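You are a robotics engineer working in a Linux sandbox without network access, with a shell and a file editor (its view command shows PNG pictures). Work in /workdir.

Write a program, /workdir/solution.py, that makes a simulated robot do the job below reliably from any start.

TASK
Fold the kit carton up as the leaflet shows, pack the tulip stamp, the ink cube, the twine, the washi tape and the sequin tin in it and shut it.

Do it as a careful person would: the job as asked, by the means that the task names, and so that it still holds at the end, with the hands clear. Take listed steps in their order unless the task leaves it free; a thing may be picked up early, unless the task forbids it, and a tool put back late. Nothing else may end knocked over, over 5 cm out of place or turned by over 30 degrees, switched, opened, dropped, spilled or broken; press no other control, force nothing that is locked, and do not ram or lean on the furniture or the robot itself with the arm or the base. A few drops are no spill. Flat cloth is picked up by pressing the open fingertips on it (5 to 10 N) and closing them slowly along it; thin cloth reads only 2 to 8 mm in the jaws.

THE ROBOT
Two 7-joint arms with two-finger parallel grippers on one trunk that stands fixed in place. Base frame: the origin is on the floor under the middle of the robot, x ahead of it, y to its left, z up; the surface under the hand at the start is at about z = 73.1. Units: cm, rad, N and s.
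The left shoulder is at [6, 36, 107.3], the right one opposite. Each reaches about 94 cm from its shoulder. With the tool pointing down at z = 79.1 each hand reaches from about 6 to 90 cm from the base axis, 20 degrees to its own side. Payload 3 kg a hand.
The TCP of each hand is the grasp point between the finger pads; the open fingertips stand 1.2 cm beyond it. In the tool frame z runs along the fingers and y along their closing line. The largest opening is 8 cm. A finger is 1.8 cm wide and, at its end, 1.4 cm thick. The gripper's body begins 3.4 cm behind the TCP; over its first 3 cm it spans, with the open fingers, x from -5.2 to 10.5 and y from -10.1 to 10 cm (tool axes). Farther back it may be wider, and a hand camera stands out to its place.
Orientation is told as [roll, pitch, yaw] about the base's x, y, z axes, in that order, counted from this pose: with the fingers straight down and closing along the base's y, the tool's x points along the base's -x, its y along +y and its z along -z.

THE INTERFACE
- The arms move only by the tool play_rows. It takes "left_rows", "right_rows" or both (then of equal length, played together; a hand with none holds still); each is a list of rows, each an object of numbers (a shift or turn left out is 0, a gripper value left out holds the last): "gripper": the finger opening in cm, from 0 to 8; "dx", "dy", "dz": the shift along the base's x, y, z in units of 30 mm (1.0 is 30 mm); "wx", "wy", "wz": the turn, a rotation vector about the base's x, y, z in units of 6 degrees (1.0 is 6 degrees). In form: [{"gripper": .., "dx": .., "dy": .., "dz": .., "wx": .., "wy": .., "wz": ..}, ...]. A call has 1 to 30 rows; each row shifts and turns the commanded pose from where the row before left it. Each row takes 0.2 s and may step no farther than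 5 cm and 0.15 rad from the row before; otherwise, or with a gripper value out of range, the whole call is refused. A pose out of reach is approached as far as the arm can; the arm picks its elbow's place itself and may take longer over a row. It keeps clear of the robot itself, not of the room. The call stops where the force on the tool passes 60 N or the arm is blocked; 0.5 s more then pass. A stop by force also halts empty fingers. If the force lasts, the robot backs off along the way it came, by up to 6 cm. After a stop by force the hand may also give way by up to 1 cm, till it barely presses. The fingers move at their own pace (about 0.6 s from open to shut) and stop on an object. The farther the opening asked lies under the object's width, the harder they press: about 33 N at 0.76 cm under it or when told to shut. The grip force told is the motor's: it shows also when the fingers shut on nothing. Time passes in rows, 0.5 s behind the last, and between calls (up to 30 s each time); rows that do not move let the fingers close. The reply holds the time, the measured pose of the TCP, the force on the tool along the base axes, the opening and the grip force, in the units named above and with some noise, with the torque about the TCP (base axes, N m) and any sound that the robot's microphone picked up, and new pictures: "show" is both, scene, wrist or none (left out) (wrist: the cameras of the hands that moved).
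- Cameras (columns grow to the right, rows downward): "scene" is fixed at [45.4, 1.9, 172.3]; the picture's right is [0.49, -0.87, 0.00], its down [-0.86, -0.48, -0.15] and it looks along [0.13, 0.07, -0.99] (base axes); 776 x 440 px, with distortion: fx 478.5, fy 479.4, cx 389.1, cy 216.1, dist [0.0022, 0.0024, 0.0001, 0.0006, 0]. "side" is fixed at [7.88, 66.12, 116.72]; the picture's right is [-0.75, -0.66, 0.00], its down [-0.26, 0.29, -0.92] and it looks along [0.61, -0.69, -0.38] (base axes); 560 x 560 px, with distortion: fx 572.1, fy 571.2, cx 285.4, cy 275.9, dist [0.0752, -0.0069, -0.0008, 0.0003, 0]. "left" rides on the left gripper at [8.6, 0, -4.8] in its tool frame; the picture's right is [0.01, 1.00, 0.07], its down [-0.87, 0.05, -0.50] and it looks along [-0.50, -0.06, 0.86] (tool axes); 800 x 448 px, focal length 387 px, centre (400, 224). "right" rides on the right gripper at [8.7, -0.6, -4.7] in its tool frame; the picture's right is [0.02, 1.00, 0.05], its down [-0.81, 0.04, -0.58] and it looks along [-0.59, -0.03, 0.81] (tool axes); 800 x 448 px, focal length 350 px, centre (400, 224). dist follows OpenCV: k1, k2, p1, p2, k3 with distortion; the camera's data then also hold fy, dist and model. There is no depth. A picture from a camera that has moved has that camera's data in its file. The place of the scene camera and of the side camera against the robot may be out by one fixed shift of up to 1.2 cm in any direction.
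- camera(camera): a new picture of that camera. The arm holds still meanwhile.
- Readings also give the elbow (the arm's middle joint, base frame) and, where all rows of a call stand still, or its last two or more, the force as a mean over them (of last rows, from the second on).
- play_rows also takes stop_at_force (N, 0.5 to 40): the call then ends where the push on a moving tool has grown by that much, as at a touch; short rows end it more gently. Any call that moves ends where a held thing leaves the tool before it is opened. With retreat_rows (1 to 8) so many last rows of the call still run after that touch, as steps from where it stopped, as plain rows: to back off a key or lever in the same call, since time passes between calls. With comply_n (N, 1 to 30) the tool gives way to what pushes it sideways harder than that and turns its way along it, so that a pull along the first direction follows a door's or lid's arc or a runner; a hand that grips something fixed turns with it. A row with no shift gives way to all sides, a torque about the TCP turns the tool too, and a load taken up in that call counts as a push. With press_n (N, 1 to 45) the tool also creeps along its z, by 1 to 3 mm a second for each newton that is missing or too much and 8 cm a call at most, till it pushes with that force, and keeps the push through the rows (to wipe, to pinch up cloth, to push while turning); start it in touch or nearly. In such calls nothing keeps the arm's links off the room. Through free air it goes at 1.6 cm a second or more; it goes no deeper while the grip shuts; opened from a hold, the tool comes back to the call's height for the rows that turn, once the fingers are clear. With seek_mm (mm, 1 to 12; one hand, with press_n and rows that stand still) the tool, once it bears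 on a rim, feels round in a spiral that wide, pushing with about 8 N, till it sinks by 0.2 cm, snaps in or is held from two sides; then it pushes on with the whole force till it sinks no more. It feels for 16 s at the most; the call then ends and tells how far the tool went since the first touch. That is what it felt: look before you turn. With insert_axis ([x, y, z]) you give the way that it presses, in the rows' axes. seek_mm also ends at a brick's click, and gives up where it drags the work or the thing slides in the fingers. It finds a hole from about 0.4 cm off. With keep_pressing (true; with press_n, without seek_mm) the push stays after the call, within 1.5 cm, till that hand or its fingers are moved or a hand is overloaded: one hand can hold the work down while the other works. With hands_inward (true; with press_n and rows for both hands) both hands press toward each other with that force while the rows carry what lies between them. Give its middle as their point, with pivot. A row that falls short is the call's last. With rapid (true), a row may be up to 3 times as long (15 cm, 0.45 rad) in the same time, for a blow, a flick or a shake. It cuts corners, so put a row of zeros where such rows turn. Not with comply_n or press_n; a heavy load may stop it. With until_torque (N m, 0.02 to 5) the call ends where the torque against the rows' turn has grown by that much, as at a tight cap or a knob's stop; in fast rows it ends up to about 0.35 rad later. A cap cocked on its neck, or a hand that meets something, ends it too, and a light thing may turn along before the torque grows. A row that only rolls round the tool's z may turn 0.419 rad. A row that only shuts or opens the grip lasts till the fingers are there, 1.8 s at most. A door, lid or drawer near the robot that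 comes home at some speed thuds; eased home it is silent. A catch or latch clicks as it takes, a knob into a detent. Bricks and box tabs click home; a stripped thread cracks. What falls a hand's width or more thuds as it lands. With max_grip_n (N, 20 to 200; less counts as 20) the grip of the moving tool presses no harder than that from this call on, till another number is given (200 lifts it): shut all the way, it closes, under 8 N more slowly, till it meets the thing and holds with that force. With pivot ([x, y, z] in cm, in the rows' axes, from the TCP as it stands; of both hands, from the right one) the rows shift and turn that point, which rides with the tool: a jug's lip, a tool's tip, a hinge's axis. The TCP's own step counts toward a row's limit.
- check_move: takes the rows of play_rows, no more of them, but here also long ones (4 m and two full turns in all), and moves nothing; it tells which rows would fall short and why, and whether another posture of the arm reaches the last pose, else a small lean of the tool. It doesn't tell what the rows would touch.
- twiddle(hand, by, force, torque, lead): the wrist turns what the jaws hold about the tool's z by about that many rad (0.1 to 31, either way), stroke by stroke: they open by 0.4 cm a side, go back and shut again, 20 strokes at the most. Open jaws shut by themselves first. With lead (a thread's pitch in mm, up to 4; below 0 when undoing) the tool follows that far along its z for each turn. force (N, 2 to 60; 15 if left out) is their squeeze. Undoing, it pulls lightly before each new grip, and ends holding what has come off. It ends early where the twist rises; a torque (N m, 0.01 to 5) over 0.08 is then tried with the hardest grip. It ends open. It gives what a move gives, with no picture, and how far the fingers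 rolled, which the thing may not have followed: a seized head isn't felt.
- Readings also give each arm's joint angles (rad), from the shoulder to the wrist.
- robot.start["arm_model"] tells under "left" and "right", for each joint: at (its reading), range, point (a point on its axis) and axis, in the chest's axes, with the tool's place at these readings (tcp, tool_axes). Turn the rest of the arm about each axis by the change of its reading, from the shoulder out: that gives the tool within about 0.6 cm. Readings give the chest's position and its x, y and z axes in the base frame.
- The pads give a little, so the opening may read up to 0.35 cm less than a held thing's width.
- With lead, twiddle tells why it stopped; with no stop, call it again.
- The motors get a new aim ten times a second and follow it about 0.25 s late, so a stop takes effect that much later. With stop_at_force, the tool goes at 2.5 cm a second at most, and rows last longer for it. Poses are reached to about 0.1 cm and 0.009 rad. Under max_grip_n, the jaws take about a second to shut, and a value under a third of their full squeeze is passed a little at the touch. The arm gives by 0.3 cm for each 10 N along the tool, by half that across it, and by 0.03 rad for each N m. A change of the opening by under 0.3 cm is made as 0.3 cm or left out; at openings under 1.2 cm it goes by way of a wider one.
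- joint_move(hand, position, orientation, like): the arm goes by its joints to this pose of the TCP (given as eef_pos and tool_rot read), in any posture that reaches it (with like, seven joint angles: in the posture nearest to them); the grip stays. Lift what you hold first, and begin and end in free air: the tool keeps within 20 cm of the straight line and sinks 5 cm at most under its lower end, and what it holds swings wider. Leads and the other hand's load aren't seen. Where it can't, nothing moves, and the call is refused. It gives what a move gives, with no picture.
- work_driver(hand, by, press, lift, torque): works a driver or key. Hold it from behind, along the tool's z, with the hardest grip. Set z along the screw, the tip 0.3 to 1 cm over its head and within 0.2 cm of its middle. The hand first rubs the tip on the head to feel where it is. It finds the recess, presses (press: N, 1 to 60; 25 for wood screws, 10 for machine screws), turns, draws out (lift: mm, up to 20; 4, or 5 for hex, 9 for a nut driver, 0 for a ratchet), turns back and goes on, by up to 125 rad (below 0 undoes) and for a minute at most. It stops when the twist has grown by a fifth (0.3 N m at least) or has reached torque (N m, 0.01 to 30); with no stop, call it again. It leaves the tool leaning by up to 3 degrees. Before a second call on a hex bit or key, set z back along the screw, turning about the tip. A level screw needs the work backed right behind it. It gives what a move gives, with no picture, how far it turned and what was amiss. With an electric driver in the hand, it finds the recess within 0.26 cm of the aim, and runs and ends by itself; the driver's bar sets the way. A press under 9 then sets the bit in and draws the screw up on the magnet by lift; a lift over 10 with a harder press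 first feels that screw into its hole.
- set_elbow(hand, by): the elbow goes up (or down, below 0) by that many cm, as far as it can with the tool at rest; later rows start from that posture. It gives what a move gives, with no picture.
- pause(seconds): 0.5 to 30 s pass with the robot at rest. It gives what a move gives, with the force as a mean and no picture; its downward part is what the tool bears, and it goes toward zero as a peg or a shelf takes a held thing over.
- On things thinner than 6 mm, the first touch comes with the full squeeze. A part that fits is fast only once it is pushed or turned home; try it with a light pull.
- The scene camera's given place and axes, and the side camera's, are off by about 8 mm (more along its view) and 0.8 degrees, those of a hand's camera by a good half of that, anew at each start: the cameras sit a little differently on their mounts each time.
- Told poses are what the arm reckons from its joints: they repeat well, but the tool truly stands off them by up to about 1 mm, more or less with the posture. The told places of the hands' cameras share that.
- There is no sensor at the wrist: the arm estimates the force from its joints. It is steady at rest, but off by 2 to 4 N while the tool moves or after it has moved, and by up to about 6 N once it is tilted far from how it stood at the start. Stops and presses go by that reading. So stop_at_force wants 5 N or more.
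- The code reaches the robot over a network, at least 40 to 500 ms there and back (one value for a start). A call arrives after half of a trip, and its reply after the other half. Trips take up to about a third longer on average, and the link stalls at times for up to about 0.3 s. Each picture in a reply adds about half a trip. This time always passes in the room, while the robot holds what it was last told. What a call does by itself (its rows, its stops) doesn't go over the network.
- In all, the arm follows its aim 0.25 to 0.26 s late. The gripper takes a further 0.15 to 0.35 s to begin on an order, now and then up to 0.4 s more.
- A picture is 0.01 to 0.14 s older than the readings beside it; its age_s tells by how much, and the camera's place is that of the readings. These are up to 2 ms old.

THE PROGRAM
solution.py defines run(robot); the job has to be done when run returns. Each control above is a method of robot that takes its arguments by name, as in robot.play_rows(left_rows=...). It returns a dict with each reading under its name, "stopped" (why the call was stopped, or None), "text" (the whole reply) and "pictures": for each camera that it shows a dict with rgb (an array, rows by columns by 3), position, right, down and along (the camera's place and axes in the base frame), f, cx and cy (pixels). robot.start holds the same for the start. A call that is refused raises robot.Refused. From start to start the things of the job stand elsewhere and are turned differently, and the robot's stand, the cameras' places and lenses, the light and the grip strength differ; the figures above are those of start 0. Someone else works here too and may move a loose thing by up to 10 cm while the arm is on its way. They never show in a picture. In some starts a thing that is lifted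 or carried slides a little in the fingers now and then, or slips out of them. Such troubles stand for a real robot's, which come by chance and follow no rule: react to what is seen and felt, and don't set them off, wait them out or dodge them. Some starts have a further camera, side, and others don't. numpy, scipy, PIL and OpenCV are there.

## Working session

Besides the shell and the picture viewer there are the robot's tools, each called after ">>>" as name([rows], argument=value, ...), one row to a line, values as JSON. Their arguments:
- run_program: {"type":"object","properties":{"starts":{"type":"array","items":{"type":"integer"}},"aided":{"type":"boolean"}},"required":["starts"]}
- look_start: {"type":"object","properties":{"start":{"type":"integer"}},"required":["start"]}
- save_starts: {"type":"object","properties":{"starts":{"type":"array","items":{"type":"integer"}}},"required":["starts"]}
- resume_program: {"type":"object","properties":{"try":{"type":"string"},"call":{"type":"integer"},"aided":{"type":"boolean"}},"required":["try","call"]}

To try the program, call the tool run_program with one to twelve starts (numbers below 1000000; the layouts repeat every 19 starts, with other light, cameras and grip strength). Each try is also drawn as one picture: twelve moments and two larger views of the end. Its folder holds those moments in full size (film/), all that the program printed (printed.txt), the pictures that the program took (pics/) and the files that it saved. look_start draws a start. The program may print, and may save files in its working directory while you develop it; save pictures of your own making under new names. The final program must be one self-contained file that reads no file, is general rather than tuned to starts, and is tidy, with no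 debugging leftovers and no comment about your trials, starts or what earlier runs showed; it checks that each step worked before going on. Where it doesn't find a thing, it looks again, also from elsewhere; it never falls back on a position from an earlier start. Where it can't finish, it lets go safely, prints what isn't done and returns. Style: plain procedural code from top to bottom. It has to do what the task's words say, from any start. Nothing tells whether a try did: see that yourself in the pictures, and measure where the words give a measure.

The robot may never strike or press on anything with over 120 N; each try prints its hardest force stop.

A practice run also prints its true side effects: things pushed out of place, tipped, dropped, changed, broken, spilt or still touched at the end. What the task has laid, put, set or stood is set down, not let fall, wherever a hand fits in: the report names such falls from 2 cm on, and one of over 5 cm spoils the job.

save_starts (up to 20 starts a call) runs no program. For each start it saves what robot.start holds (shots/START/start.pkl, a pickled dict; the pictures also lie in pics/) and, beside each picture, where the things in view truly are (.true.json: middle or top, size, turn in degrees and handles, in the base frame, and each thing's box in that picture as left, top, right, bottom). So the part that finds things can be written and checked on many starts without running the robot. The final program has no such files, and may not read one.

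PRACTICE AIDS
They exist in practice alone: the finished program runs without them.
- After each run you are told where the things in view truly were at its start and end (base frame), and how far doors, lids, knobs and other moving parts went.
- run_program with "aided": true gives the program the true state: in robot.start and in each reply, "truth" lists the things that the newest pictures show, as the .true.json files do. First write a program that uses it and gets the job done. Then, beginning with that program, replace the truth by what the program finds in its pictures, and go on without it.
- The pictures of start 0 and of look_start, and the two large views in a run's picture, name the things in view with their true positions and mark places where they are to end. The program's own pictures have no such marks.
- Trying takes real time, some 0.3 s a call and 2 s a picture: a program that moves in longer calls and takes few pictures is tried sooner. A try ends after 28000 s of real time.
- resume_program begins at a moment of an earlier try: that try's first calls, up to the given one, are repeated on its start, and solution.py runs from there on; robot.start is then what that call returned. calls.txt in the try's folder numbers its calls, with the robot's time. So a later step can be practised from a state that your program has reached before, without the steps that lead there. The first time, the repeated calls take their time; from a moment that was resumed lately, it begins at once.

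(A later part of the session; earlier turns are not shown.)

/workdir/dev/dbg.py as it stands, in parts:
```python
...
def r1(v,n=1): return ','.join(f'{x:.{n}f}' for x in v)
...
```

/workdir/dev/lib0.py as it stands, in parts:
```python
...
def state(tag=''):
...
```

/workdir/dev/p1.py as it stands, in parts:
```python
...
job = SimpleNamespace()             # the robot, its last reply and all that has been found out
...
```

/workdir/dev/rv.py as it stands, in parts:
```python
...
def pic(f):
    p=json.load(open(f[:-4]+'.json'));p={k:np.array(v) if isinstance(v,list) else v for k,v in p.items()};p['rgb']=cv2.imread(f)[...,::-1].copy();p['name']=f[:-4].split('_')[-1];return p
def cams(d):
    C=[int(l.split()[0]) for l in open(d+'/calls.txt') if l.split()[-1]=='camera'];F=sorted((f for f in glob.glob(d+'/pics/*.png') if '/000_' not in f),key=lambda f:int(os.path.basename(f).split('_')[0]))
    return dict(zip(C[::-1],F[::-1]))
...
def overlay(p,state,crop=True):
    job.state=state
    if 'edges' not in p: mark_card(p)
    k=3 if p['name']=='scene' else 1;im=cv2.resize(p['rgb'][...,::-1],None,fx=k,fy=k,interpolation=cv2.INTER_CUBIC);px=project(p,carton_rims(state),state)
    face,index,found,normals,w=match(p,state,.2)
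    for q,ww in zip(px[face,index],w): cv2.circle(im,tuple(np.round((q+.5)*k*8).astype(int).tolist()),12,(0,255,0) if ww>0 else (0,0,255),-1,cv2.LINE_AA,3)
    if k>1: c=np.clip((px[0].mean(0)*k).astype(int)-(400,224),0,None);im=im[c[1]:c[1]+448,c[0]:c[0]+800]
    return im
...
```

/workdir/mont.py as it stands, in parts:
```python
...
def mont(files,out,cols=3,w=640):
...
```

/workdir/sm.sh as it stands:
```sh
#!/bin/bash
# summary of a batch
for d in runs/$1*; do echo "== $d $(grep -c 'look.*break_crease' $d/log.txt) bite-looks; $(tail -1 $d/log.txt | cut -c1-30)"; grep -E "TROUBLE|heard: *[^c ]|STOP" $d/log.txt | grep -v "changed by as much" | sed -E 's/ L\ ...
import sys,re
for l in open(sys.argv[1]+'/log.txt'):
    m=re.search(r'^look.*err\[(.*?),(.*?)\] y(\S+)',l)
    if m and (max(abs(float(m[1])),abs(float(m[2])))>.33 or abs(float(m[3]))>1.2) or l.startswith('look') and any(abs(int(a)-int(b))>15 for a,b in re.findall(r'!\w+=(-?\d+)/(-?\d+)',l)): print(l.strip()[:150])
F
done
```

>>> run_program(starts=[90,89,113,105,104,109], aided=true)

```text
start 90: the program ran to its end; ended at 1715 s after 674 calls; force stops 0; side effects: none; picture: runs/065_start90/film.png
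truly, at the start (base frame, cm): kit carton middle [56.4, -1.9, 72.9], turned -24.0 degrees; tulip stamp middle [71.8, -24.0, 73.8], turned -68.0 degrees; kit carton inside top [56.4, -1.7, 73.1], turned -24.0 degrees; ink cube middle [75.3, 19.5, 74.0], turned -163.0 degrees; twine middle [82.5, 30.5, 73.8], turned 109.0 degrees; washi tape middle [73.6, 7.7, 74.0], turned -146.0 degrees; sequin tin middle [79.5, -4.3, 73.6], turned -112.0 degrees; kit carton left lid wing middle [56.7, 22.4, 72.9], turned to 0.0 degrees (shut 90.0, open 0.0); kit carton lid flap middle [69.6, 27.4, 72.9], turned to 0.0 degrees (shut 90.0, open 0.0); kit carton lid middle [65.4, 18.1, 72.9], turned to 0.0 degrees (shut 90.0, open 0.0); model window wall middle [70.3, -32.4, 79.2], turned -9.0 degrees; kit carton left back ear middle [51.2, 12.7, 72.9], turned to 0.0 degrees (shut 90.0, open 0.0); model tulip middle [59.2, -36.1, 76.4], turned -99.0 degrees; kit carton back wall middle [61.0, 8.4, 72.9], turned to -0.0 degrees (shut 90.0, open 0.0); model clock wall middle [72.8, -38.3, 79.2], turned -9.0 degrees; kit carton right front ear middle [61.5, -16.5, 72.9], turned to 0.0 degrees (shut 90.0, open 0.0)
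truly, at the end (base frame, cm): kit carton middle [55.4, -0.7, 72.9], turned -1.0 degrees; tulip stamp middle [51.1, -0.3, 74.1], turned -1.0 degrees; kit carton inside top [55.4, -0.5, 73.1], turned -1.0 degrees; ink cube middle [55.7, -0.4, 74.0], turned 179.0 degrees; twine middle [60.0, -0.3, 74.1], turned 138.0 degrees; washi tape middle [55.3, -5.5, 74.0], turned 144.0 degrees; sequin tin middle [55.5, 5.0, 73.9], turned -66.0 degrees; model desk top middle [54.7, -53.9, 73.3], turned -101.0 degrees; model tulip middle [59.2, -36.1, 76.4], turned -99.0 degrees; model drawer unit middle [66.3, -51.4, 75.8], turned -127.0 degrees; model book chest middle [57.9, -72.6, 74.4], turned -129.0 degrees; model clock wall middle [72.8, -38.3, 79.2], turned -9.0 degrees; model window wall middle [70.3, -32.4, 79.2], turned -9.0 degrees
truly, parts that move: kit carton left lid wing turns from 90 (shut) to 0 (open) degrees: 0 at the start, 0 to 160.4 on the way, 95.2 at the end; kit carton lid flap turns from 90 (shut) to 0 (open) degrees: 0 at the start, 0 to 101.5 on the way, 88.2 at the end; kit carton lid turns from 90 (shut) to 0 (open) degrees: 0 at the start, -1.7 to 91.3 on the way, 91.3 at the end; kit carton left back ear turns from 90 (shut) to 0 (open) degrees: 0 at the start, -53.3 to 153.2 on the way, 89.4 at the end; kit carton back wall turns from 90 (shut) to 0 (open) degrees: -0 at the start, -1.9 to 90.5 on the way, 87.5 at the end; kit carton right front ear turns from 90 (shut) to 0 (open) degrees: 0 at the start, -60.1 to 150 on the way, 89.6 at the end; kit carton wall top turns from 90 (shut) to 0 (open) degrees: -0 at the start, -0 to 90.2 on the way, 88.8 at the end; kit carton inner wall turns from 90 (shut) to 0 (open) degrees: -0 at the start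, -0 to 110.6 on the way, 90.4 at the end
The carton is folded, packed and shut.

start 89: the program ran to its end; ended at 1727 s after 669 calls; force stops 0; side effects: none; picture: runs/065_start89/film.png
truly, at the start (base frame, cm): kit carton middle [57.2, -1.3, 73.4], turned -9.0 degrees; tulip stamp middle [81.4, 0.3, 74.3], turned 153.0 degrees; kit carton inside top [57.3, -1.1, 73.6], turned -9.0 degrees; ink cube middle [78.8, 13.1, 74.2], turned -39.0 degrees; twine middle [71.6, -18.4, 74.3], turned -81.0 degrees; washi tape middle [80.9, -32.5, 74.1], turned 16.0 degrees; sequin tin middle [77.4, -5.0, 74.2], turned -159.0 degrees; kit carton lid middle [60.6, 20.4, 73.4], turned to 0.0 degrees (shut 90.0, open 0.0); kit carton lid flap middle [62.1, 30.5, 73.4], turned to 0.0 degrees (shut 90.0, open 0.0); kit carton right lid wing middle [70.2, 19.3, 73.4], turned to 0.0 degrees (shut 90.0, open 0.0); kit carton left lid wing middle [51.0, 22.2, 73.4], turned to 0.0 degrees (shut 90.0, open 0.0); kit carton back wall middle [58.9, 9.8, 73.4], turned to -0.0 degrees (shut 90.0, open 0.0); kit carton right back ear middle [69.5, 8.2, 73.4], turned to 0.0 degrees (shut 90.0, open 0.0); model tulip middle [51.6, -47.4, 76.9], turned -105.0 degrees; kit carton left back ear middle [48.4, 11.4, 73.4], turned to 0.0 degrees (shut 90.0, open 0.0); kit carton inner wall middle [54.7, -18.0, 73.4], turned to 0.0 degrees (shut 90.0, open 0.0)
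truly, at the end (base frame, cm): kit carton middle [55.7, -8.1, 73.4], turned 0.0 degrees; tulip stamp middle [51.2, -8.1, 74.6], turned -179.0 degrees; kit carton inside top [55.7, -7.9, 73.6], turned 0.0 degrees; ink cube middle [56.1, -7.9, 74.5], turned -1.0 degrees; twine middle [60.4, -8.0, 74.6], turned -110.0 degrees; washi tape middle [55.5, -12.6, 74.4], turned 107.0 degrees; sequin tin middle [55.7, -2.9, 74.5], turned -102.0 degrees; model tulip middle [51.6, -47.4, 76.9], turned -105.0 degrees; model desk top middle [47.0, -62.8, 73.8], turned -100.0 degrees; model drawer unit middle [54.3, -63.5, 76.1], turned -35.0 degrees; model window wall middle [62.9, -45.0, 79.6], turned -15.0 degrees; model clock wall middle [64.8, -51.0, 79.6], turned -15.0 degrees; wall rack middle [59.9, -46.7, 74.6], turned -105.0 degrees; model book chest middle [45.5, -76.7, 74.8], turned -100.0 degrees; model drawer unit middle [70.0, -63.3, 76.1], turned -98.0 degrees
truly, parts that move: kit carton lid turns from 90 (shut) to 0 (open) degrees: 0 at the start, -3.2 to 91.3 on the way, 91.3 at the end; kit carton lid flap turns from 90 (shut) to 0 (open) degrees: 0 at the start, 0 to 100.5 on the way, 88.2 at the end; kit carton right lid wing turns from 90 (shut) to 0 (open) degrees: 0 at the start, 0 to 161.8 on the way, 96.3 at the end; kit carton left lid wing turns from 90 (shut) to 0 (open) degrees: 0 at the start, 0 to 161.1 on the way, 95.9 at the end; kit carton back wall turns from 90 (shut) to 0 (open) degrees: -0 at the start, -2.2 to 90.5 on the way, 87.5 at the end; kit carton right back ear turns from 90 (shut) to 0 (open) degrees: 0 at the start, -46.3 to 148.7 on the way, 89.4 at the end; kit carton left back ear turns from 90 (shut) to 0 (open) degrees: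 0 at the start, -57.9 to 152.8 on the way, 89.4 at the end; kit carton inner wall turns from 90 (shut) to 0 (open) degrees: 0 at the start, 0 to 120.2 on the way, 91.7 at the end
lay_out: the tulip stamp was not gripped
The carton is folded, packed and shut.

start 113: the program ran to its end; ended at 1694 s after 673 calls; force stops 0; side effects: none; picture: runs/065_start113/film.png
truly, at the start (base frame, cm): kit carton middle [48.1, 4.8, 72.8], turned -5.0 degrees; tulip stamp middle [65.4, 16.1, 73.7], turned 58.0 degrees; kit carton inside top [48.1, 5.0, 73.0], turned -5.0 degrees; ink cube middle [67.5, 8.2, 73.6], turned -33.0 degrees; twine middle [70.2, -3.5, 73.7], turned -40.0 degrees; washi tape middle [63.4, -19.6, 73.6], turned -125.0 degrees; sequin tin middle [73.9, 14.5, 73.6], turned 107.0 degrees; model clock wall middle [57.6, -34.4, 79.0], turned 48.0 degrees; model window wall middle [51.3, -33.3, 79.0], turned 48.0 degrees; kit carton lid flap middle [51.0, 36.9, 72.8], turned to -0.0 degrees (shut 90.0, open 0.0); kit carton lid middle [50.1, 26.7, 72.8], turned to 0.1 degrees (shut 90.0, open 0.0); kit carton right lid wing middle [59.8, 26.1, 72.8], turned to 0.0 degrees (shut 90.0, open 0.0); model drawer unit middle [59.4, -45.3, 75.6], turned -85.0 degrees; wall rack middle [51.5, -36.7, 74.0], turned -42.0 degrees; kit carton left lid wing middle [40.5, 27.9, 72.8], turned to 0.0 degrees (shut 90.0, open 0.0); kit carton back wall middle [49.1, 16.0, 72.8], turned to -0.1 degrees (shut 90.0, open 0.0)
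truly, at the end (base frame, cm): kit carton middle [52.1, -1.9, 72.8], turned 0.0 degrees; tulip stamp middle [47.8, -1.6, 74.0], turned 0.0 degrees; kit carton inside top [52.1, -1.7, 73.0], turned 0.0 degrees; ink cube middle [52.5, -1.5, 73.9], turned 0.0 degrees; twine middle [56.6, -1.7, 74.0], turned -38.0 degrees; washi tape middle [52.0, -6.4, 73.9], turned -79.0 degrees; sequin tin middle [51.9, 3.3, 73.9], turned 33.0 degrees; model tulip middle [48.4, -44.4, 76.3], turned -42.0 degrees; model drawer unit middle [51.5, -52.5, 75.6], turned -67.0 degrees; model desk top middle [37.5, -53.5, 73.2], turned -121.0 degrees; model window wall middle [51.3, -33.3, 79.0], turned 48.0 degrees; model clock wall middle [57.6, -34.4, 79.0], turned 48.0 degrees; model book chest middle [38.5, -70.1, 74.3], turned -82.0 degrees; model drawer unit middle [59.4, -45.3, 75.6], turned -85.0 degrees; wall rack middle [51.5, -36.7, 74.0], turned -42.0 degrees; model floor middle [56.3, -70.9, 73.5], turned -80.0 degrees
truly, parts that move: kit carton lid flap turns from 90 (shut) to 0 (open) degrees: -0 at the start, -0 to 99.9 on the way, 88.1 at the end; kit carton lid turns from 90 (shut) to 0 (open) degrees: 0.1 at the start, -2.5 to 91.4 on the way, 91.4 at the end; kit carton right lid wing turns from 90 (shut) to 0 (open) degrees: 0 at the start, 0 to 162.7 on the way, 96.3 at the end; kit carton left lid wing turns from 90 (shut) to 0 (open) degrees: 0 at the start, 0 to 163.4 on the way, 96.7 at the end; kit carton back wall turns from 90 (shut) to 0 (open) degrees: -0.1 at the start, -0.5 to 90.5 on the way, 87.5 at the end; kit carton right front ear turns from 90 (shut) to 0 (open) degrees: 0 at the start, -58 to 150.3 on the way, 89.6 at the end; kit carton inner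 wall turns from 90 (shut) to 0 (open) degrees: 0 at the start, 0 to 109.6 on the way, 89.9 at the end; kit carton wall top turns from 90 (shut) to 0 (open) degrees: 0 at the start, 0 to 90.6 on the way, 89.3 at the end
The carton is folded, packed and shut.

start 105: the program ran to its end; ended at 2015 s after 779 calls; force stops 1, the hardest at 60 N; side effects: none; picture: runs/065_start105/film.png
truly, at the start (base frame, cm): kit carton middle [62.2, -15.5, 73.9], turned 2.0 degrees; tulip stamp middle [81.2, 10.5, 74.8], turned -124.0 degrees; kit carton inside top [62.2, -15.4, 74.1], turned 2.0 degrees; ink cube middle [89.6, 18.3, 74.7], turned 170.0 degrees; twine middle [80.8, -23.4, 74.8], turned -123.0 degrees; washi tape middle [83.3, -18.3, 74.6], turned -99.0 degrees; sequin tin middle [79.3, 17.9, 74.6], turned -111.0 degrees; model window wall middle [62.4, -42.5, 80.0], turned 9.0 degrees; model tulip middle [53.3, -49.3, 77.3], turned -81.0 degrees; kit carton left front ear middle [51.9, -27.1, 73.9], turned to -0.0 degrees (shut 90.0, open 0.0); model clock wall middle [66.5, -47.2, 80.0], turned 9.0 degrees; kit carton inner wall middle [62.8, -32.5, 73.9], turned to -0.0 degrees (shut 90.0, open 0.0); kit carton wall top middle [62.7, -29.6, 73.9], turned to -0.0 degrees (shut 90.0, open 0.0); kit carton front wall middle [62.6, -26.8, 73.9], turned to -0.0 degrees (shut 90.0, open 0.0); wall rack middle [60.4, -45.3, 75.1], turned -81.0 degrees; kit carton lid flap middle [61.1, 16.6, 73.9], turned to 0.0 degrees (shut 90.0, open 0.0)
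truly, at the end (base frame, cm): kit carton middle [58.9, -9.2, 73.9], turned 0.0 degrees; tulip stamp middle [54.7, -9.3, 75.1], turned 180.0 degrees; kit carton inside top [58.9, -9.0, 74.1], turned 0.0 degrees; ink cube middle [59.5, -9.1, 75.0], turned 179.0 degrees; twine middle [64.2, -9.3, 75.1], turned -138.0 degrees; washi tape middle [59.2, -13.1, 74.9], turned 7.0 degrees; sequin tin middle [59.0, -4.2, 74.9], turned -171.0 degrees; model tulip middle [53.3, -49.3, 77.3], turned -81.0 degrees; model desk top middle [48.8, -59.9, 74.3], turned -86.0 degrees; model window wall middle [62.4, -42.5, 80.0], turned 9.0 degrees; model drawer unit middle [60.8, -58.1, 76.7], turned -53.0 degrees; model clock wall middle [66.5, -47.2, 80.0], turned 9.0 degrees; model book chest middle [44.2, -73.1, 75.3], turned -143.0 degrees; wall rack middle [60.4, -45.3, 75.1], turned -81.0 degrees; model drawer unit middle [71.7, -58.1, 76.7], turned -69.0 degrees
truly, parts that move: kit carton left front ear turns from 90 (shut) to 0 (open) degrees: -0 at the start, -60.2 to 139.5 on the way, 89.6 at the end; kit carton inner wall turns from 90 (shut) to 0 (open) degrees: -0 at the start, -0 to 108.2 on the way, 89.9 at the end; kit carton wall top turns from 90 (shut) to 0 (open) degrees: -0 at the start, -0 to 97 on the way, 89.3 at the end; kit carton front wall turns from 90 (shut) to 0 (open) degrees: -0 at the start, -0.1 to 90.9 on the way, 89.4 at the end; kit carton lid flap turns from 90 (shut) to 0 (open) degrees: 0 at the start, 0 to 102.9 on the way, 87.8 at the end; kit carton left side turns from 90 (shut) to 0 (open) degrees: -0 at the start, -0 to 155.2 on the way, 89.9 at the end; kit carton back wall turns from 90 (shut) to 0 (open) degrees: -0 at the start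, -2 to 90.5 on the way, 87.5 at the end; kit carton lid turns from 90 (shut) to 0 (open) degrees: 0 at the start, -3.1 to 91.8 on the way, 91.8 at the end
lay_out: the washi tape was not gripped
raise_sides: the far side stands at only 13 degrees
fold_front_ears: the near front ear stands at only -23 degrees
fold_wings: stopped in row 9 (right hand): the force on the tool passed its limit at 60 N (the readings are from after the stop); the commanded pose is now the measured one
The carton is folded, packed and shut.

start 104: the program ran to its end; ended at 1830 s after 675 calls; force stops 0; side effects: none; picture: runs/065_start104/film.png
truly, at the start (base frame, cm): kit carton middle [60.9, -11.0, 72.8], turned 0.0 degrees; tulip stamp middle [89.4, 19.6, 73.7], turned 104.0 degrees; kit carton inside top [60.9, -10.9, 73.0], turned 0.0 degrees; ink cube middle [84.4, -5.1, 73.6], turned 10.0 degrees; twine middle [70.4, 25.3, 73.6], turned 79.0 degrees; washi tape middle [84.1, -31.5, 73.6], turned -56.0 degrees; sequin tin middle [79.7, 4.7, 73.6], turned 43.0 degrees; model window wall middle [61.0, -42.1, 79.1], turned -12.0 degrees; kit carton left lid wing middle [51.4, 11.3, 72.8], turned to 0.0 degrees (shut 90.0, open 0.0); kit carton lid flap middle [61.2, 21.1, 72.8], turned to 0.0 degrees (shut 90.0, open 0.0); kit carton inner wall middle [60.8, -28.0, 72.8], turned to -0.0 degrees (shut 90.0, open 0.0); model tulip middle [49.9, -45.3, 76.3], turned -102.0 degrees; kit carton wall top middle [60.8, -25.1, 72.8], turned to -0.0 degrees (shut 90.0, open 0.0); kit carton lid middle [61.1, 10.9, 72.8], turned to 0.0 degrees (shut 90.0, open 0.0); kit carton left front ear middle [50.1, -22.2, 72.8], turned to -0.0 degrees (shut 90.0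, open 0.0); kit carton front wall middle [60.8, -22.3, 72.8], turned to -0.0 degrees (shut 90.0, open 0.0)
truly, at the end (base frame, cm): kit carton middle [59.2, -8.0, 72.8], turned 0.0 degrees; tulip stamp middle [54.4, -7.4, 74.0], turned -180.0 degrees; kit carton inside top [59.2, -7.9, 73.0], turned 0.0 degrees; ink cube middle [59.5, -7.5, 73.9], turned 0.0 degrees; twine middle [63.7, -7.6, 73.9], turned 65.0 degrees; washi tape middle [59.1, -12.5, 73.9], turned -12.0 degrees; sequin tin middle [58.9, -2.8, 73.9], turned 13.0 degrees; model tulip middle [49.9, -45.3, 76.3], turned -102.0 degrees; model desk top middle [50.6, -56.4, 73.2], turned -97.0 degrees; model window wall middle [61.0, -42.1, 79.1], turned -12.0 degrees; model drawer unit middle [57.9, -55.1, 75.5], turned -91.0 degrees; model clock wall middle [63.3, -48.1, 79.1], turned -12.0 degrees; model book chest middle [48.4, -68.9, 74.3], turned -99.0 degrees; wall rack middle [58.1, -44.0, 74.0], turned -102.0 degrees; model drawer unit middle [64.9, -58.3, 75.5], turned -49.0 degrees
truly, parts that move: kit carton left lid wing turns from 90 (shut) to 0 (open) degrees: 0 at the start, 0 to 162.6 on the way, 97 at the end; kit carton lid flap turns from 90 (shut) to 0 (open) degrees: 0 at the start, 0 to 103.8 on the way, 88.3 at the end; kit carton inner wall turns from 90 (shut) to 0 (open) degrees: -0 at the start, -0 to 108 on the way, 90.3 at the end; kit carton wall top turns from 90 (shut) to 0 (open) degrees: -0 at the start, -0 to 97.2 on the way, 88.9 at the end; kit carton lid turns from 90 (shut) to 0 (open) degrees: 0 at the start, -2.6 to 91.2 on the way, 91.2 at the end; kit carton left front ear turns from 90 (shut) to 0 (open) degrees: -0 at the start, -62.4 to 158.5 on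 the way, 89.6 at the end; kit carton front wall turns from 90 (shut) to 0 (open) degrees: -0 at the start, -0 to 90.9 on the way, 89.4 at the end; kit carton right front ear turns from 90 (shut) to 0 (open) degrees: -0 at the start, -27.9 to 154.9 on the way, 89.6 at the end
The carton is folded, packed and shut.

start 109: the program ran to its end; ended at 1671 s after 669 calls; force stops 0; side effects: none; picture: runs/065_start109/film.png
truly, at the start (base frame, cm): kit carton middle [56.4, -1.9, 72.9], turned -24.0 degrees; tulip stamp middle [71.8, -24.0, 73.8], turned -68.0 degrees; kit carton inside top [56.4, -1.7, 73.1], turned -24.0 degrees; ink cube middle [75.3, 19.5, 74.0], turned -163.0 degrees; twine middle [82.5, 30.5, 73.8], turned 109.0 degrees; washi tape middle [73.6, 7.7, 74.0], turned -146.0 degrees; sequin tin middle [79.5, -4.3, 73.6], turned -112.0 degrees; kit carton left lid wing middle [56.7, 22.4, 72.9], turned to 0.0 degrees (shut 90.0, open 0.0); model tulip middle [59.2, -36.1, 76.4], turned -99.0 degrees; model window wall middle [70.3, -32.4, 79.2], turned -9.0 degrees; kit carton left back ear middle [51.2, 12.7, 72.9], turned to 0.0 degrees (shut 90.0, open 0.0); kit carton lid middle [65.4, 18.1, 72.9], turned to 0.0 degrees (shut 90.0, open 0.0); model clock wall middle [72.8, -38.3, 79.2], turned -9.0 degrees; kit carton lid flap middle [69.6, 27.4, 72.9], turned to 0.0 degrees (shut 90.0, open 0.0); kit carton right front ear middle [61.5, -16.5, 72.9], turned to 0.0 degrees (shut 90.0, open 0.0); wall rack middle [67.4, -34.4, 74.1], turned -99.0 degrees
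truly, at the end (base frame, cm): kit carton middle [55.2, -1.8, 72.9], turned 0.0 degrees; tulip stamp middle [50.7, -1.9, 74.1], turned 0.0 degrees; kit carton inside top [55.2, -1.6, 73.1], turned 0.0 degrees; ink cube middle [55.3, -1.7, 74.0], turned -178.0 degrees; twine middle [59.6, -1.6, 74.1], turned 154.0 degrees; washi tape middle [55.2, -6.7, 74.0], turned -176.0 degrees; sequin tin middle [55.1, 3.7, 73.9], turned -66.0 degrees; model desk top middle [54.7, -53.9, 73.3], turned -101.0 degrees; model tulip middle [59.2, -36.1, 76.4], turned -99.0 degrees; model drawer unit middle [66.3, -51.4, 75.8], turned -127.0 degrees; model book chest middle [57.9, -72.6, 74.4], turned -129.0 degrees; model clock wall middle [72.8, -38.3, 79.2], turned -9.0 degrees; model window wall middle [70.3, -32.4, 79.2], turned -9.0 degrees
truly, parts that move: kit carton left lid wing turns from 90 (shut) to 0 (open) degrees: 0 at the start, 0 to 162.6 on the way, 96.6 at the end; kit carton left back ear turns from 90 (shut) to 0 (open) degrees: 0 at the start, -56.7 to 151.2 on the way, 89.4 at the end; kit carton lid turns from 90 (shut) to 0 (open) degrees: 0 at the start, -2.1 to 91.6 on the way, 91.6 at the end; kit carton lid flap turns from 90 (shut) to 0 (open) degrees: 0 at the start, 0 to 102.6 on the way, 87.9 at the end; kit carton right front ear turns from 90 (shut) to 0 (open) degrees: 0 at the start, -48.6 to 151.1 on the way, 89.6 at the end; kit carton inner wall turns from 90 (shut) to 0 (open) degrees: -0 at the start, -0 to 110.6 on the way, 90.3 at the end; kit carton wall top turns from 90 (shut) to 0 (open) degrees: -0 at the start, -0 to 89.1 on the way, 88.9 at the end; kit carton front wall turns from 90 (shut) to 0 (open) degrees: -0 at the start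, -0 to 90.9 on the way, 89.4 at the end
The carton is folded, packed and shut.
```

```bash
cd /workdir && ./sm.sh 065; grep -E "^STEP|^look|TROUBLE" runs/065_start105/log.txt | awk '/STEP 2/{p=1} p' | head -90 | cut -c1-150
```

```text
== runs/065_start104 12 bite-looks; END 676 1829.5
look n150 break_crease seen75 err[-0.06,0.61] y-0.4
look n161 break_crease seen88 err[0.12,0.51] y0.0 ns=12
look n185 fold_over seen92 err[0.07,0.61] y0.5
look n634 is_shut seen144 err[-0.08,-0.01] y-0.3 bac=89 lid=91 !fla=88/59
== runs/065_start105 14 bite-looks; END 780 2015.4
TROUBLE n104 the washi tape was not gripped
TROUBLE n222 the far side stands at only 13 degrees
TROUBLE n288 the near front ear stands at only -23 degrees
  n400 t1048 lock_front:1171 STOP:row 7 (right hand): the held thing left the tool; the commanded pose is now the measured 
  n506 t1311 break_crease:993<fold_wings:1274 STOP:row 9 (right hand): the force on the tool passed its limit at 60 N (the readings are from
TROUBLE n506 stopped in row 9 (right hand): the force on the tool passed its limit at 60 N (the readings are from after the stop); the commanded pose is now the me
look n155 raise_sides seen37 err[-0.25,-0.71] y1.8
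look n161 break_crease seen61 err[0.07,-0.42] y1.1 ns=-6
look n172 break_crease seen90 err[0.45,-0.35] y0.2 !ns=8/18
look n181 break_crease seen90 err[0.39,-0.38] y0.3 !ns=14/23
look n205 fold_over seen98 err[0.40,-0.26] y0.6 !ns=14/23 !fs=10/19
look n222 require seen107 err[0.09,-0.83] y0.6 fs=13 ffe=-7 nbe=-29 !fbe=-24/0
look n238 raise_sides seen95 err[0.03,-1.02] y0.1 !fbe=-10/0
look n256 require seen112 err[-0.08,-1.02] y-0.2 fs=90 ffe=-16 fbe=-17
look n268 fold_front_ears seen103 err[0.11,-1.03] y-0.2
look n272 fold_front_ears seen120 err[0.06,-1.10] y-0.2
look n279 fold_front_ears seen89 err[0.40,-1.15] y-0.7 fs=84 !ffe=90/80
look n288 require seen118 err[0.19,-0.88] y0.3 ns=86 nfe=-23 !ffe=89/80
look n301 fold_front_ears seen107 err[0.10,-1.02] y0.3 !ffe=89/80
look n305 fold_front_ears seen126 err[-0.04,-1.09] y-0.1 !ffe=89/80
look n314 require seen117 err[0.10,-0.90] y0.3 !nfe=90/82 !ffe=88/80 nbe=-28
look n325 fold_back_ears seen119 err[0.15,-1.05] y0.2 ns=84 !nfe=89/82 !ffe=88/80
look n356 raise_front seen68 err[-0.74,-0.20] y-0.6
look n361 break_crease seen65 err[-0.75,-0.22] y-0.4
look n370 break_crease seen62 err[-0.75,-0.20] y-0.6 top=19
look n468 fold_wings seen67 err[0.21,-0.76] y-0.0 !fs=101/90 !fbe=83/92 bac=1
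look n523 fold_wings seen57 err[0.18,-0.77] y-0.2 !fs=101/90 !fbe=84/92
look n625 require seen213 err[0.02,-0.34] y-0.2 !fs=101/90 bac=39 nw=100 fw=96
look n738 is_shut seen132 err[0.31,-0.25] y-0.3 bac=90 lid=87 !fla=88/58
look n745 shut seen191 err[0.27,-0.94] y0.2 !fs=101/90 !fbe=81/91
== runs/065_start109 12 bite-looks; END 670 1670.8
look n297 require seen169 err[-0.43,-0.06] y0.2 fs=81 fro=52 top=18 inn=7
look n628 is_shut seen121 err[-0.07,-0.35] y-0.4 bac=87 lid=86 !fla=88/59
== runs/065_start113 12 bite-looks; END 674 1693.9
look n298 require seen179 err[-0.48,-0.05] y0.7 fro=50 inn=6
look n632 is_shut seen185 err[-0.01,-0.29] y-0.1 bac=88 lid=83 !fla=82/58
== runs/065_start89 12 bite-looks; END 670 1726.6
TROUBLE n65 the tulip stamp was not gripped
  n302 t806 lock_front:1171 STOP:row 7 (right hand): the held thing left the tool; the commanded pose is now the measured 
  n308 t820 lock_front:1171 STOP:row 7 (right hand): the held thing left the tool; the commanded pose is now the measured 
  n314 t834 lock_front:1171 STOP:row 7 (right hand): the held thing left the tool; the commanded pose is now the measured 
look n272 break_crease seen176 err[-0.02,0.07] y-0.2 !top=24/5 !inn=0/20
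look n628 is_shut seen143 err[-0.12,-0.14] y-0.0 bac=86 lid=87 !fla=88/59
== runs/065_start90 12 bite-looks; END 675 1714.5
  n318 t826 lock_front:1171 STOP:row 7 (right hand): the held thing left the tool; the commanded pose is now the measured 
look n288 break_crease seen136 err[-0.02,-0.03] y0.1 !top=22/7 !inn=0/16
look n631 is_shut seen243 err[-0.02,0.10] y-0.7 bac=28 !lid=16/-0 !fla=51/58
look n633 is_shut seen139 err[0.00,0.16] y-0.3 bac=85 !lid=89/-0 !fla=88/58
STEP 2 raise_sides n149 t400 at 58.76,-2.44,-1.61,73.82
look n155 raise_sides seen37 err[-0.25,-0.71] y1.8
look n161 break_crease seen61 err[0.07,-0.42] y1.1 ns=-6
look n172 break_crease seen90 err[0.45,-0.35] y0.2 !ns=8/18
look n181 break_crease seen90 err[0.39,-0.38] y0.3 !ns=14/23
look n186 break_crease seen106 err[0.22,-0.21] y-0.0 ns=19
look n197 break_crease seen103 err[0.28,-0.09] y0.2 fs=19
look n205 fold_over seen98 err[0.40,-0.26] y0.6 !ns=14/23 !fs=10/19
look n213 fold_over seen116 err[0.20,-0.10] y0.1 ns=93 nfe=-28 !nbe=-25/-33
look n222 require seen107 err[0.09,-0.83] y0.6 fs=13 ffe=-7 nbe=-29 !fbe=-24/0
TROUBLE n222 the far side stands at only 13 degrees
look n232 keep_track seen165 err[0.29,-0.02] y-0.1 nbe=-34 fbe=-23
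STEP 2 raise_sides n232 t583 at 58.99,-2.42,-1.11,73.82
look n238 raise_sides seen95 err[0.03,-1.02] y0.1 !fbe=-10/0
look n247 fold_over seen118 err[0.22,-0.15] y-0.3 fs=19 !fbe=-10/0
look n256 require seen112 err[-0.08,-1.02] y-0.2 fs=90 ffe=-16 fbe=-17
look n264 keep_track seen174 err[0.19,0.06] y-0.2
STEP 3 fold_front_ears n264 t663 at 59.00,-2.44,-1.24,73.82
look n268 fold_front_ears seen103 err[0.11,-1.03] y-0.2
look n272 fold_front_ears seen120 err[0.06,-1.10] y-0.2
look n279 fold_front_ears seen89 err[0.40,-1.15] y-0.7 fs=84 !ffe=90/80
look n288 require seen118 err[0.19,-0.88] y0.3 ns=86 nfe=-23 !ffe=89/80
TROUBLE n288 the near front ear stands at only -23 degrees
look n297 keep_track seen169 err[0.22,0.06] y-0.1 ffe=89
STEP 3 fold_front_ears n297 t762 at 59.12,-2.55,-1.12,73.82
look n301 fold_front_ears seen107 err[0.10,-1.02] y0.3 !ffe=89/80
look n305 fold_front_ears seen126 err[-0.04,-1.09] y-0.1 !ffe=89/80
look n314 require seen117 err[0.10,-0.90] y0.3 !nfe=90/82 !ffe=88/80 nbe=-28
look n321 keep_track seen193 err[0.18,0.01] y-0.2 ns=77 nfe=90
STEP 4 fold_back_ears n321 t827 at 59.18,-2.59,-1.20,73.82
look n325 fold_back_ears seen119 err[0.15,-1.05] y0.2 ns=84 !nfe=89/82 !ffe=88/80
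look n329 fold_back_ears seen148 err[0.29,0.20] y0.2 !nfe=89/82 !ffe=88/80
look n336 fold_back_ears seen118 err[0.17,0.03] y-0.1 fs=89 !nfe=89/82 !ffe=88/80 nbe=90 fbe=-10
look n345 require seen141 err[0.28,0.02] y-0.1 fs=81 !nfe=89/82 !ffe=87/80 fbe=91
look n352 keep_track seen169 err[0.24,0.02] y-0.3
STEP 5 raise_front n352 t920 at 59.24,-2.59,-1.29,73.82
look n356 raise_front seen68 err[-0.74,-0.20] y-0.6
look n361 break_crease seen65 err[-0.75,-0.22] y-0.4
look n370 break_crease seen62 err[-0.75,-0.20] y-0.6 top=19
look n379 require seen166 err[-0.04,-0.15] y-0.4 fs=92 !nfe=89/82 fro=45 top=26
look n385 keep_track seen165 err[0.30,0.08] y-0.3 fs=83
STEP 6 lock_front n385 t1005 at 59.30,-2.63,-1.28,73.82
look n389 lock_front seen186 err[0.14,-0.08] y-0.4 fs=94
look n393 lock_front seen195 err[0.07,-0.11] y-0.4 !top=32/20
look n412 require seen122 err[0.01,-0.33] y-0.0 ns=90 fs=101 fro=92 top=82 inn=98
look n418 keep_track seen159 err[0.24,-0.29] y-0.0
STEP 7 raise_back n418 t1091 at 59.34,-3.10,-1.03,73.82
look n421 hold_tray seen151 err[0.07,-0.30] y0.0 !fs=101/90 !fbe=81/92
look n438 require seen163 err[0.02,-0.28] y0.0 !fs=101/90 fbe=82 bac=38
look n445 keep_track seen154 err[0.23,-0.26] y0.2
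STEP 8 fold_wings n445 t1174 at 58.83,-8.36,0.21,73.82
look n448 hold_tray seen148 err[-0.03,-0.24] y-0.2 !fs=101/90 !fbe=83/92
look n468 fold_wings seen67 err[0.21,-0.76] y-0.0 !fs=101/90 !fbe=83/92 bac=1
look n473 break_crease seen54 err[0.27,0.22] y0.2 !fs=101/90 !fbe=83/92
look n483 break_crease seen54 err[0.30,0.21] y0.2 !fs=101/90 !fbe=83/92 fla=21
look n487 break_crease seen72 err[0.31,0.06] y0.2 !fs=101/90 !fbe=83/92
look n498 break_crease seen73 err[0.32,0.04] y0.0 !fs=101/90 !fbe=83/92 fw=24
look n503 break_crease seen27 err[0.19,0.28] y0.2 !fs=101/90 !fbe=83/92
TROUBLE n506 stopped in row 9 (right hand): the force on the tool passed its limit at 60 N (the readings are from after the stop); the commanded pose 
look n517 keep_track seen154 err[0.20,-0.17] y-0.5
STEP 8 fold_wings n517 t1338 at 59.20,-8.07,-0.48,73.82
look n523 fold_wings seen57 err[0.18,-0.77] y-0.2 !fs=101/90 !fbe=84/92
look n529 break_crease seen31 err[0.14,0.23] y0.2 !fs=101/90 !fbe=84/92
look n539 break_crease seen37 err[0.19,0.28] y1.1 !fs=101/90 !fbe=84/92 nw=15
look n547 fold_over seen37 err[0.17,0.29] y0.7 !fs=101/90 !fbe=84/92
look n557 fold_over seen102 err[0.25,0.12] y0.1 !fs=101/90 !fbe=84/92 nw=95
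look n567 require seen81 err[0.11,0.24] y0.6 !fs=101/90 !fbe=84/92 bac=6 fw=97
look n575 keep_track seen174 err[0.20,-0.18] y0.6 !fla=14/22
STEP 9 fold_flap n575 t1471 at 59.20,-8.18,-0.38,73.82
look n579 hold_tray seen166 err[-0.00,-0.27] y0.3 !fs=101/90 !fla=13/22
look n585 fold_over seen104 err[0.23,0.16] y-0.2 !fs=101/90 !fbe=81/92
look n597 fold_flap seen137 err[0.20,0.16] y-0.3 !fs=101/90 bac=11 fla=59
look n599 require seen140 err[0.20,0.12] y-0.3 !fs=101/90
look n605 keep_track seen177 err[0.17,-0.22] y0.0 fw=91
STEP 10 raise_back n605 t1548 at 58.97,-8.02,0.01,73.82
look n608 hold_tray seen179 err[-0.04,-0.33] y-0.3 !fs=101/90 !fbe=80/92
look n625 require seen213 err[0.02,-0.34] y-0.2 !fs=101/90 bac=39 nw=100 fw=96
STEP 11 pack n630 t1629 at 58.81,-8.14,-0.16,73.82
look n632 keep_track seen207 err[0.23,-0.30] y0.4
look n652 keep_track seen207 err[0.23,-0.30] y0.4
look n672 keep_track seen206 err[0.18,-0.24] y0.5
look n691 keep_track seen207 err[0.17,-0.25] y0.4
look n711 keep_track seen206 err[0.19,-0.25] y0.5
look n731 keep_track seen205 err[0.20,-0.25] y0.5
STEP 12 shut n734 t1915 at 59.10,-8.15,0.50,73.82
look n736 is_shut seen204 err[0.23,-0.25] y0.4 lid=6
look n738 is_shut seen132 err[0.31,-0.25] y-0.3 bac=90 lid=87 !fla=88/58
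look n741 is_shut seen199 err[0.03,-0.11] y-0.1 !fs=101/90 !fbe=81/91 bac=36 lid=5
look n745 shut seen191 err[0.27,-0.94] y0.2 !fs=101/90 !fbe=81/91
look n773 is_shut seen139 err[0.23,-0.26] y0.4 bac=84 lid=21
```

```bash
cd /workdir && export OMP_NUM_THREADS=1 OPENBLAS_NUM_THREADS=1 && ls runs/065_start105/pics | grep png | head -24 | tr '\n' ' '; cat > dev/sv.py <<'F'
# survey overlay: sv.py RUN
import sys
sys.path[:0]=['/workdir/dev']
from rv import *
d=sys.argv[1]
f=sorted(glob.glob(d+'/job01_*.b64'),key=lambda f:int(f.split('_')[-1][:-4]))[0]
vars(job).update(pickle.loads(zlib.decompress(base64.b64decode(open(f).read())))[2])
F=cams(d);P=[pic(F[k]) for k in sorted(F)[:9]]
for c in('scene','left','right'): print(c,r1([job.state[c,i] for i in range(6)],2))
print(r1([job.state[k] for k in('x','y','yaw','z')],2))
st=job.state
mont([overlay(p,st) for p in P[1:]],'/workdir/v/o.png',2,700)
F
python3 dev/sv.py runs/065_start105
```

```text
000_left.png 000_right.png 000_scene.png 000_side.png 004_scene.png 007_left.png 009_left.png 012_left.png 014_left.png 020_right.png 023_right.png 025_right.png 028_right.png 034_left.png 038_right.png 040_scene.png 043_left.png 044_scene.png 049_left.png 050_scene.png 054_left.png 055_scene.png 058_left.png 077_left.png scene 0.15,0.36,-0.19,-0.67,0.48,-0.09
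left -0.11,-0.07,0.14,0.42,0.18,-0.06
right 0.04,-0.15,-0.58,0.11,0.12,0.08
62.40,-15.67,2.30,73.82
```

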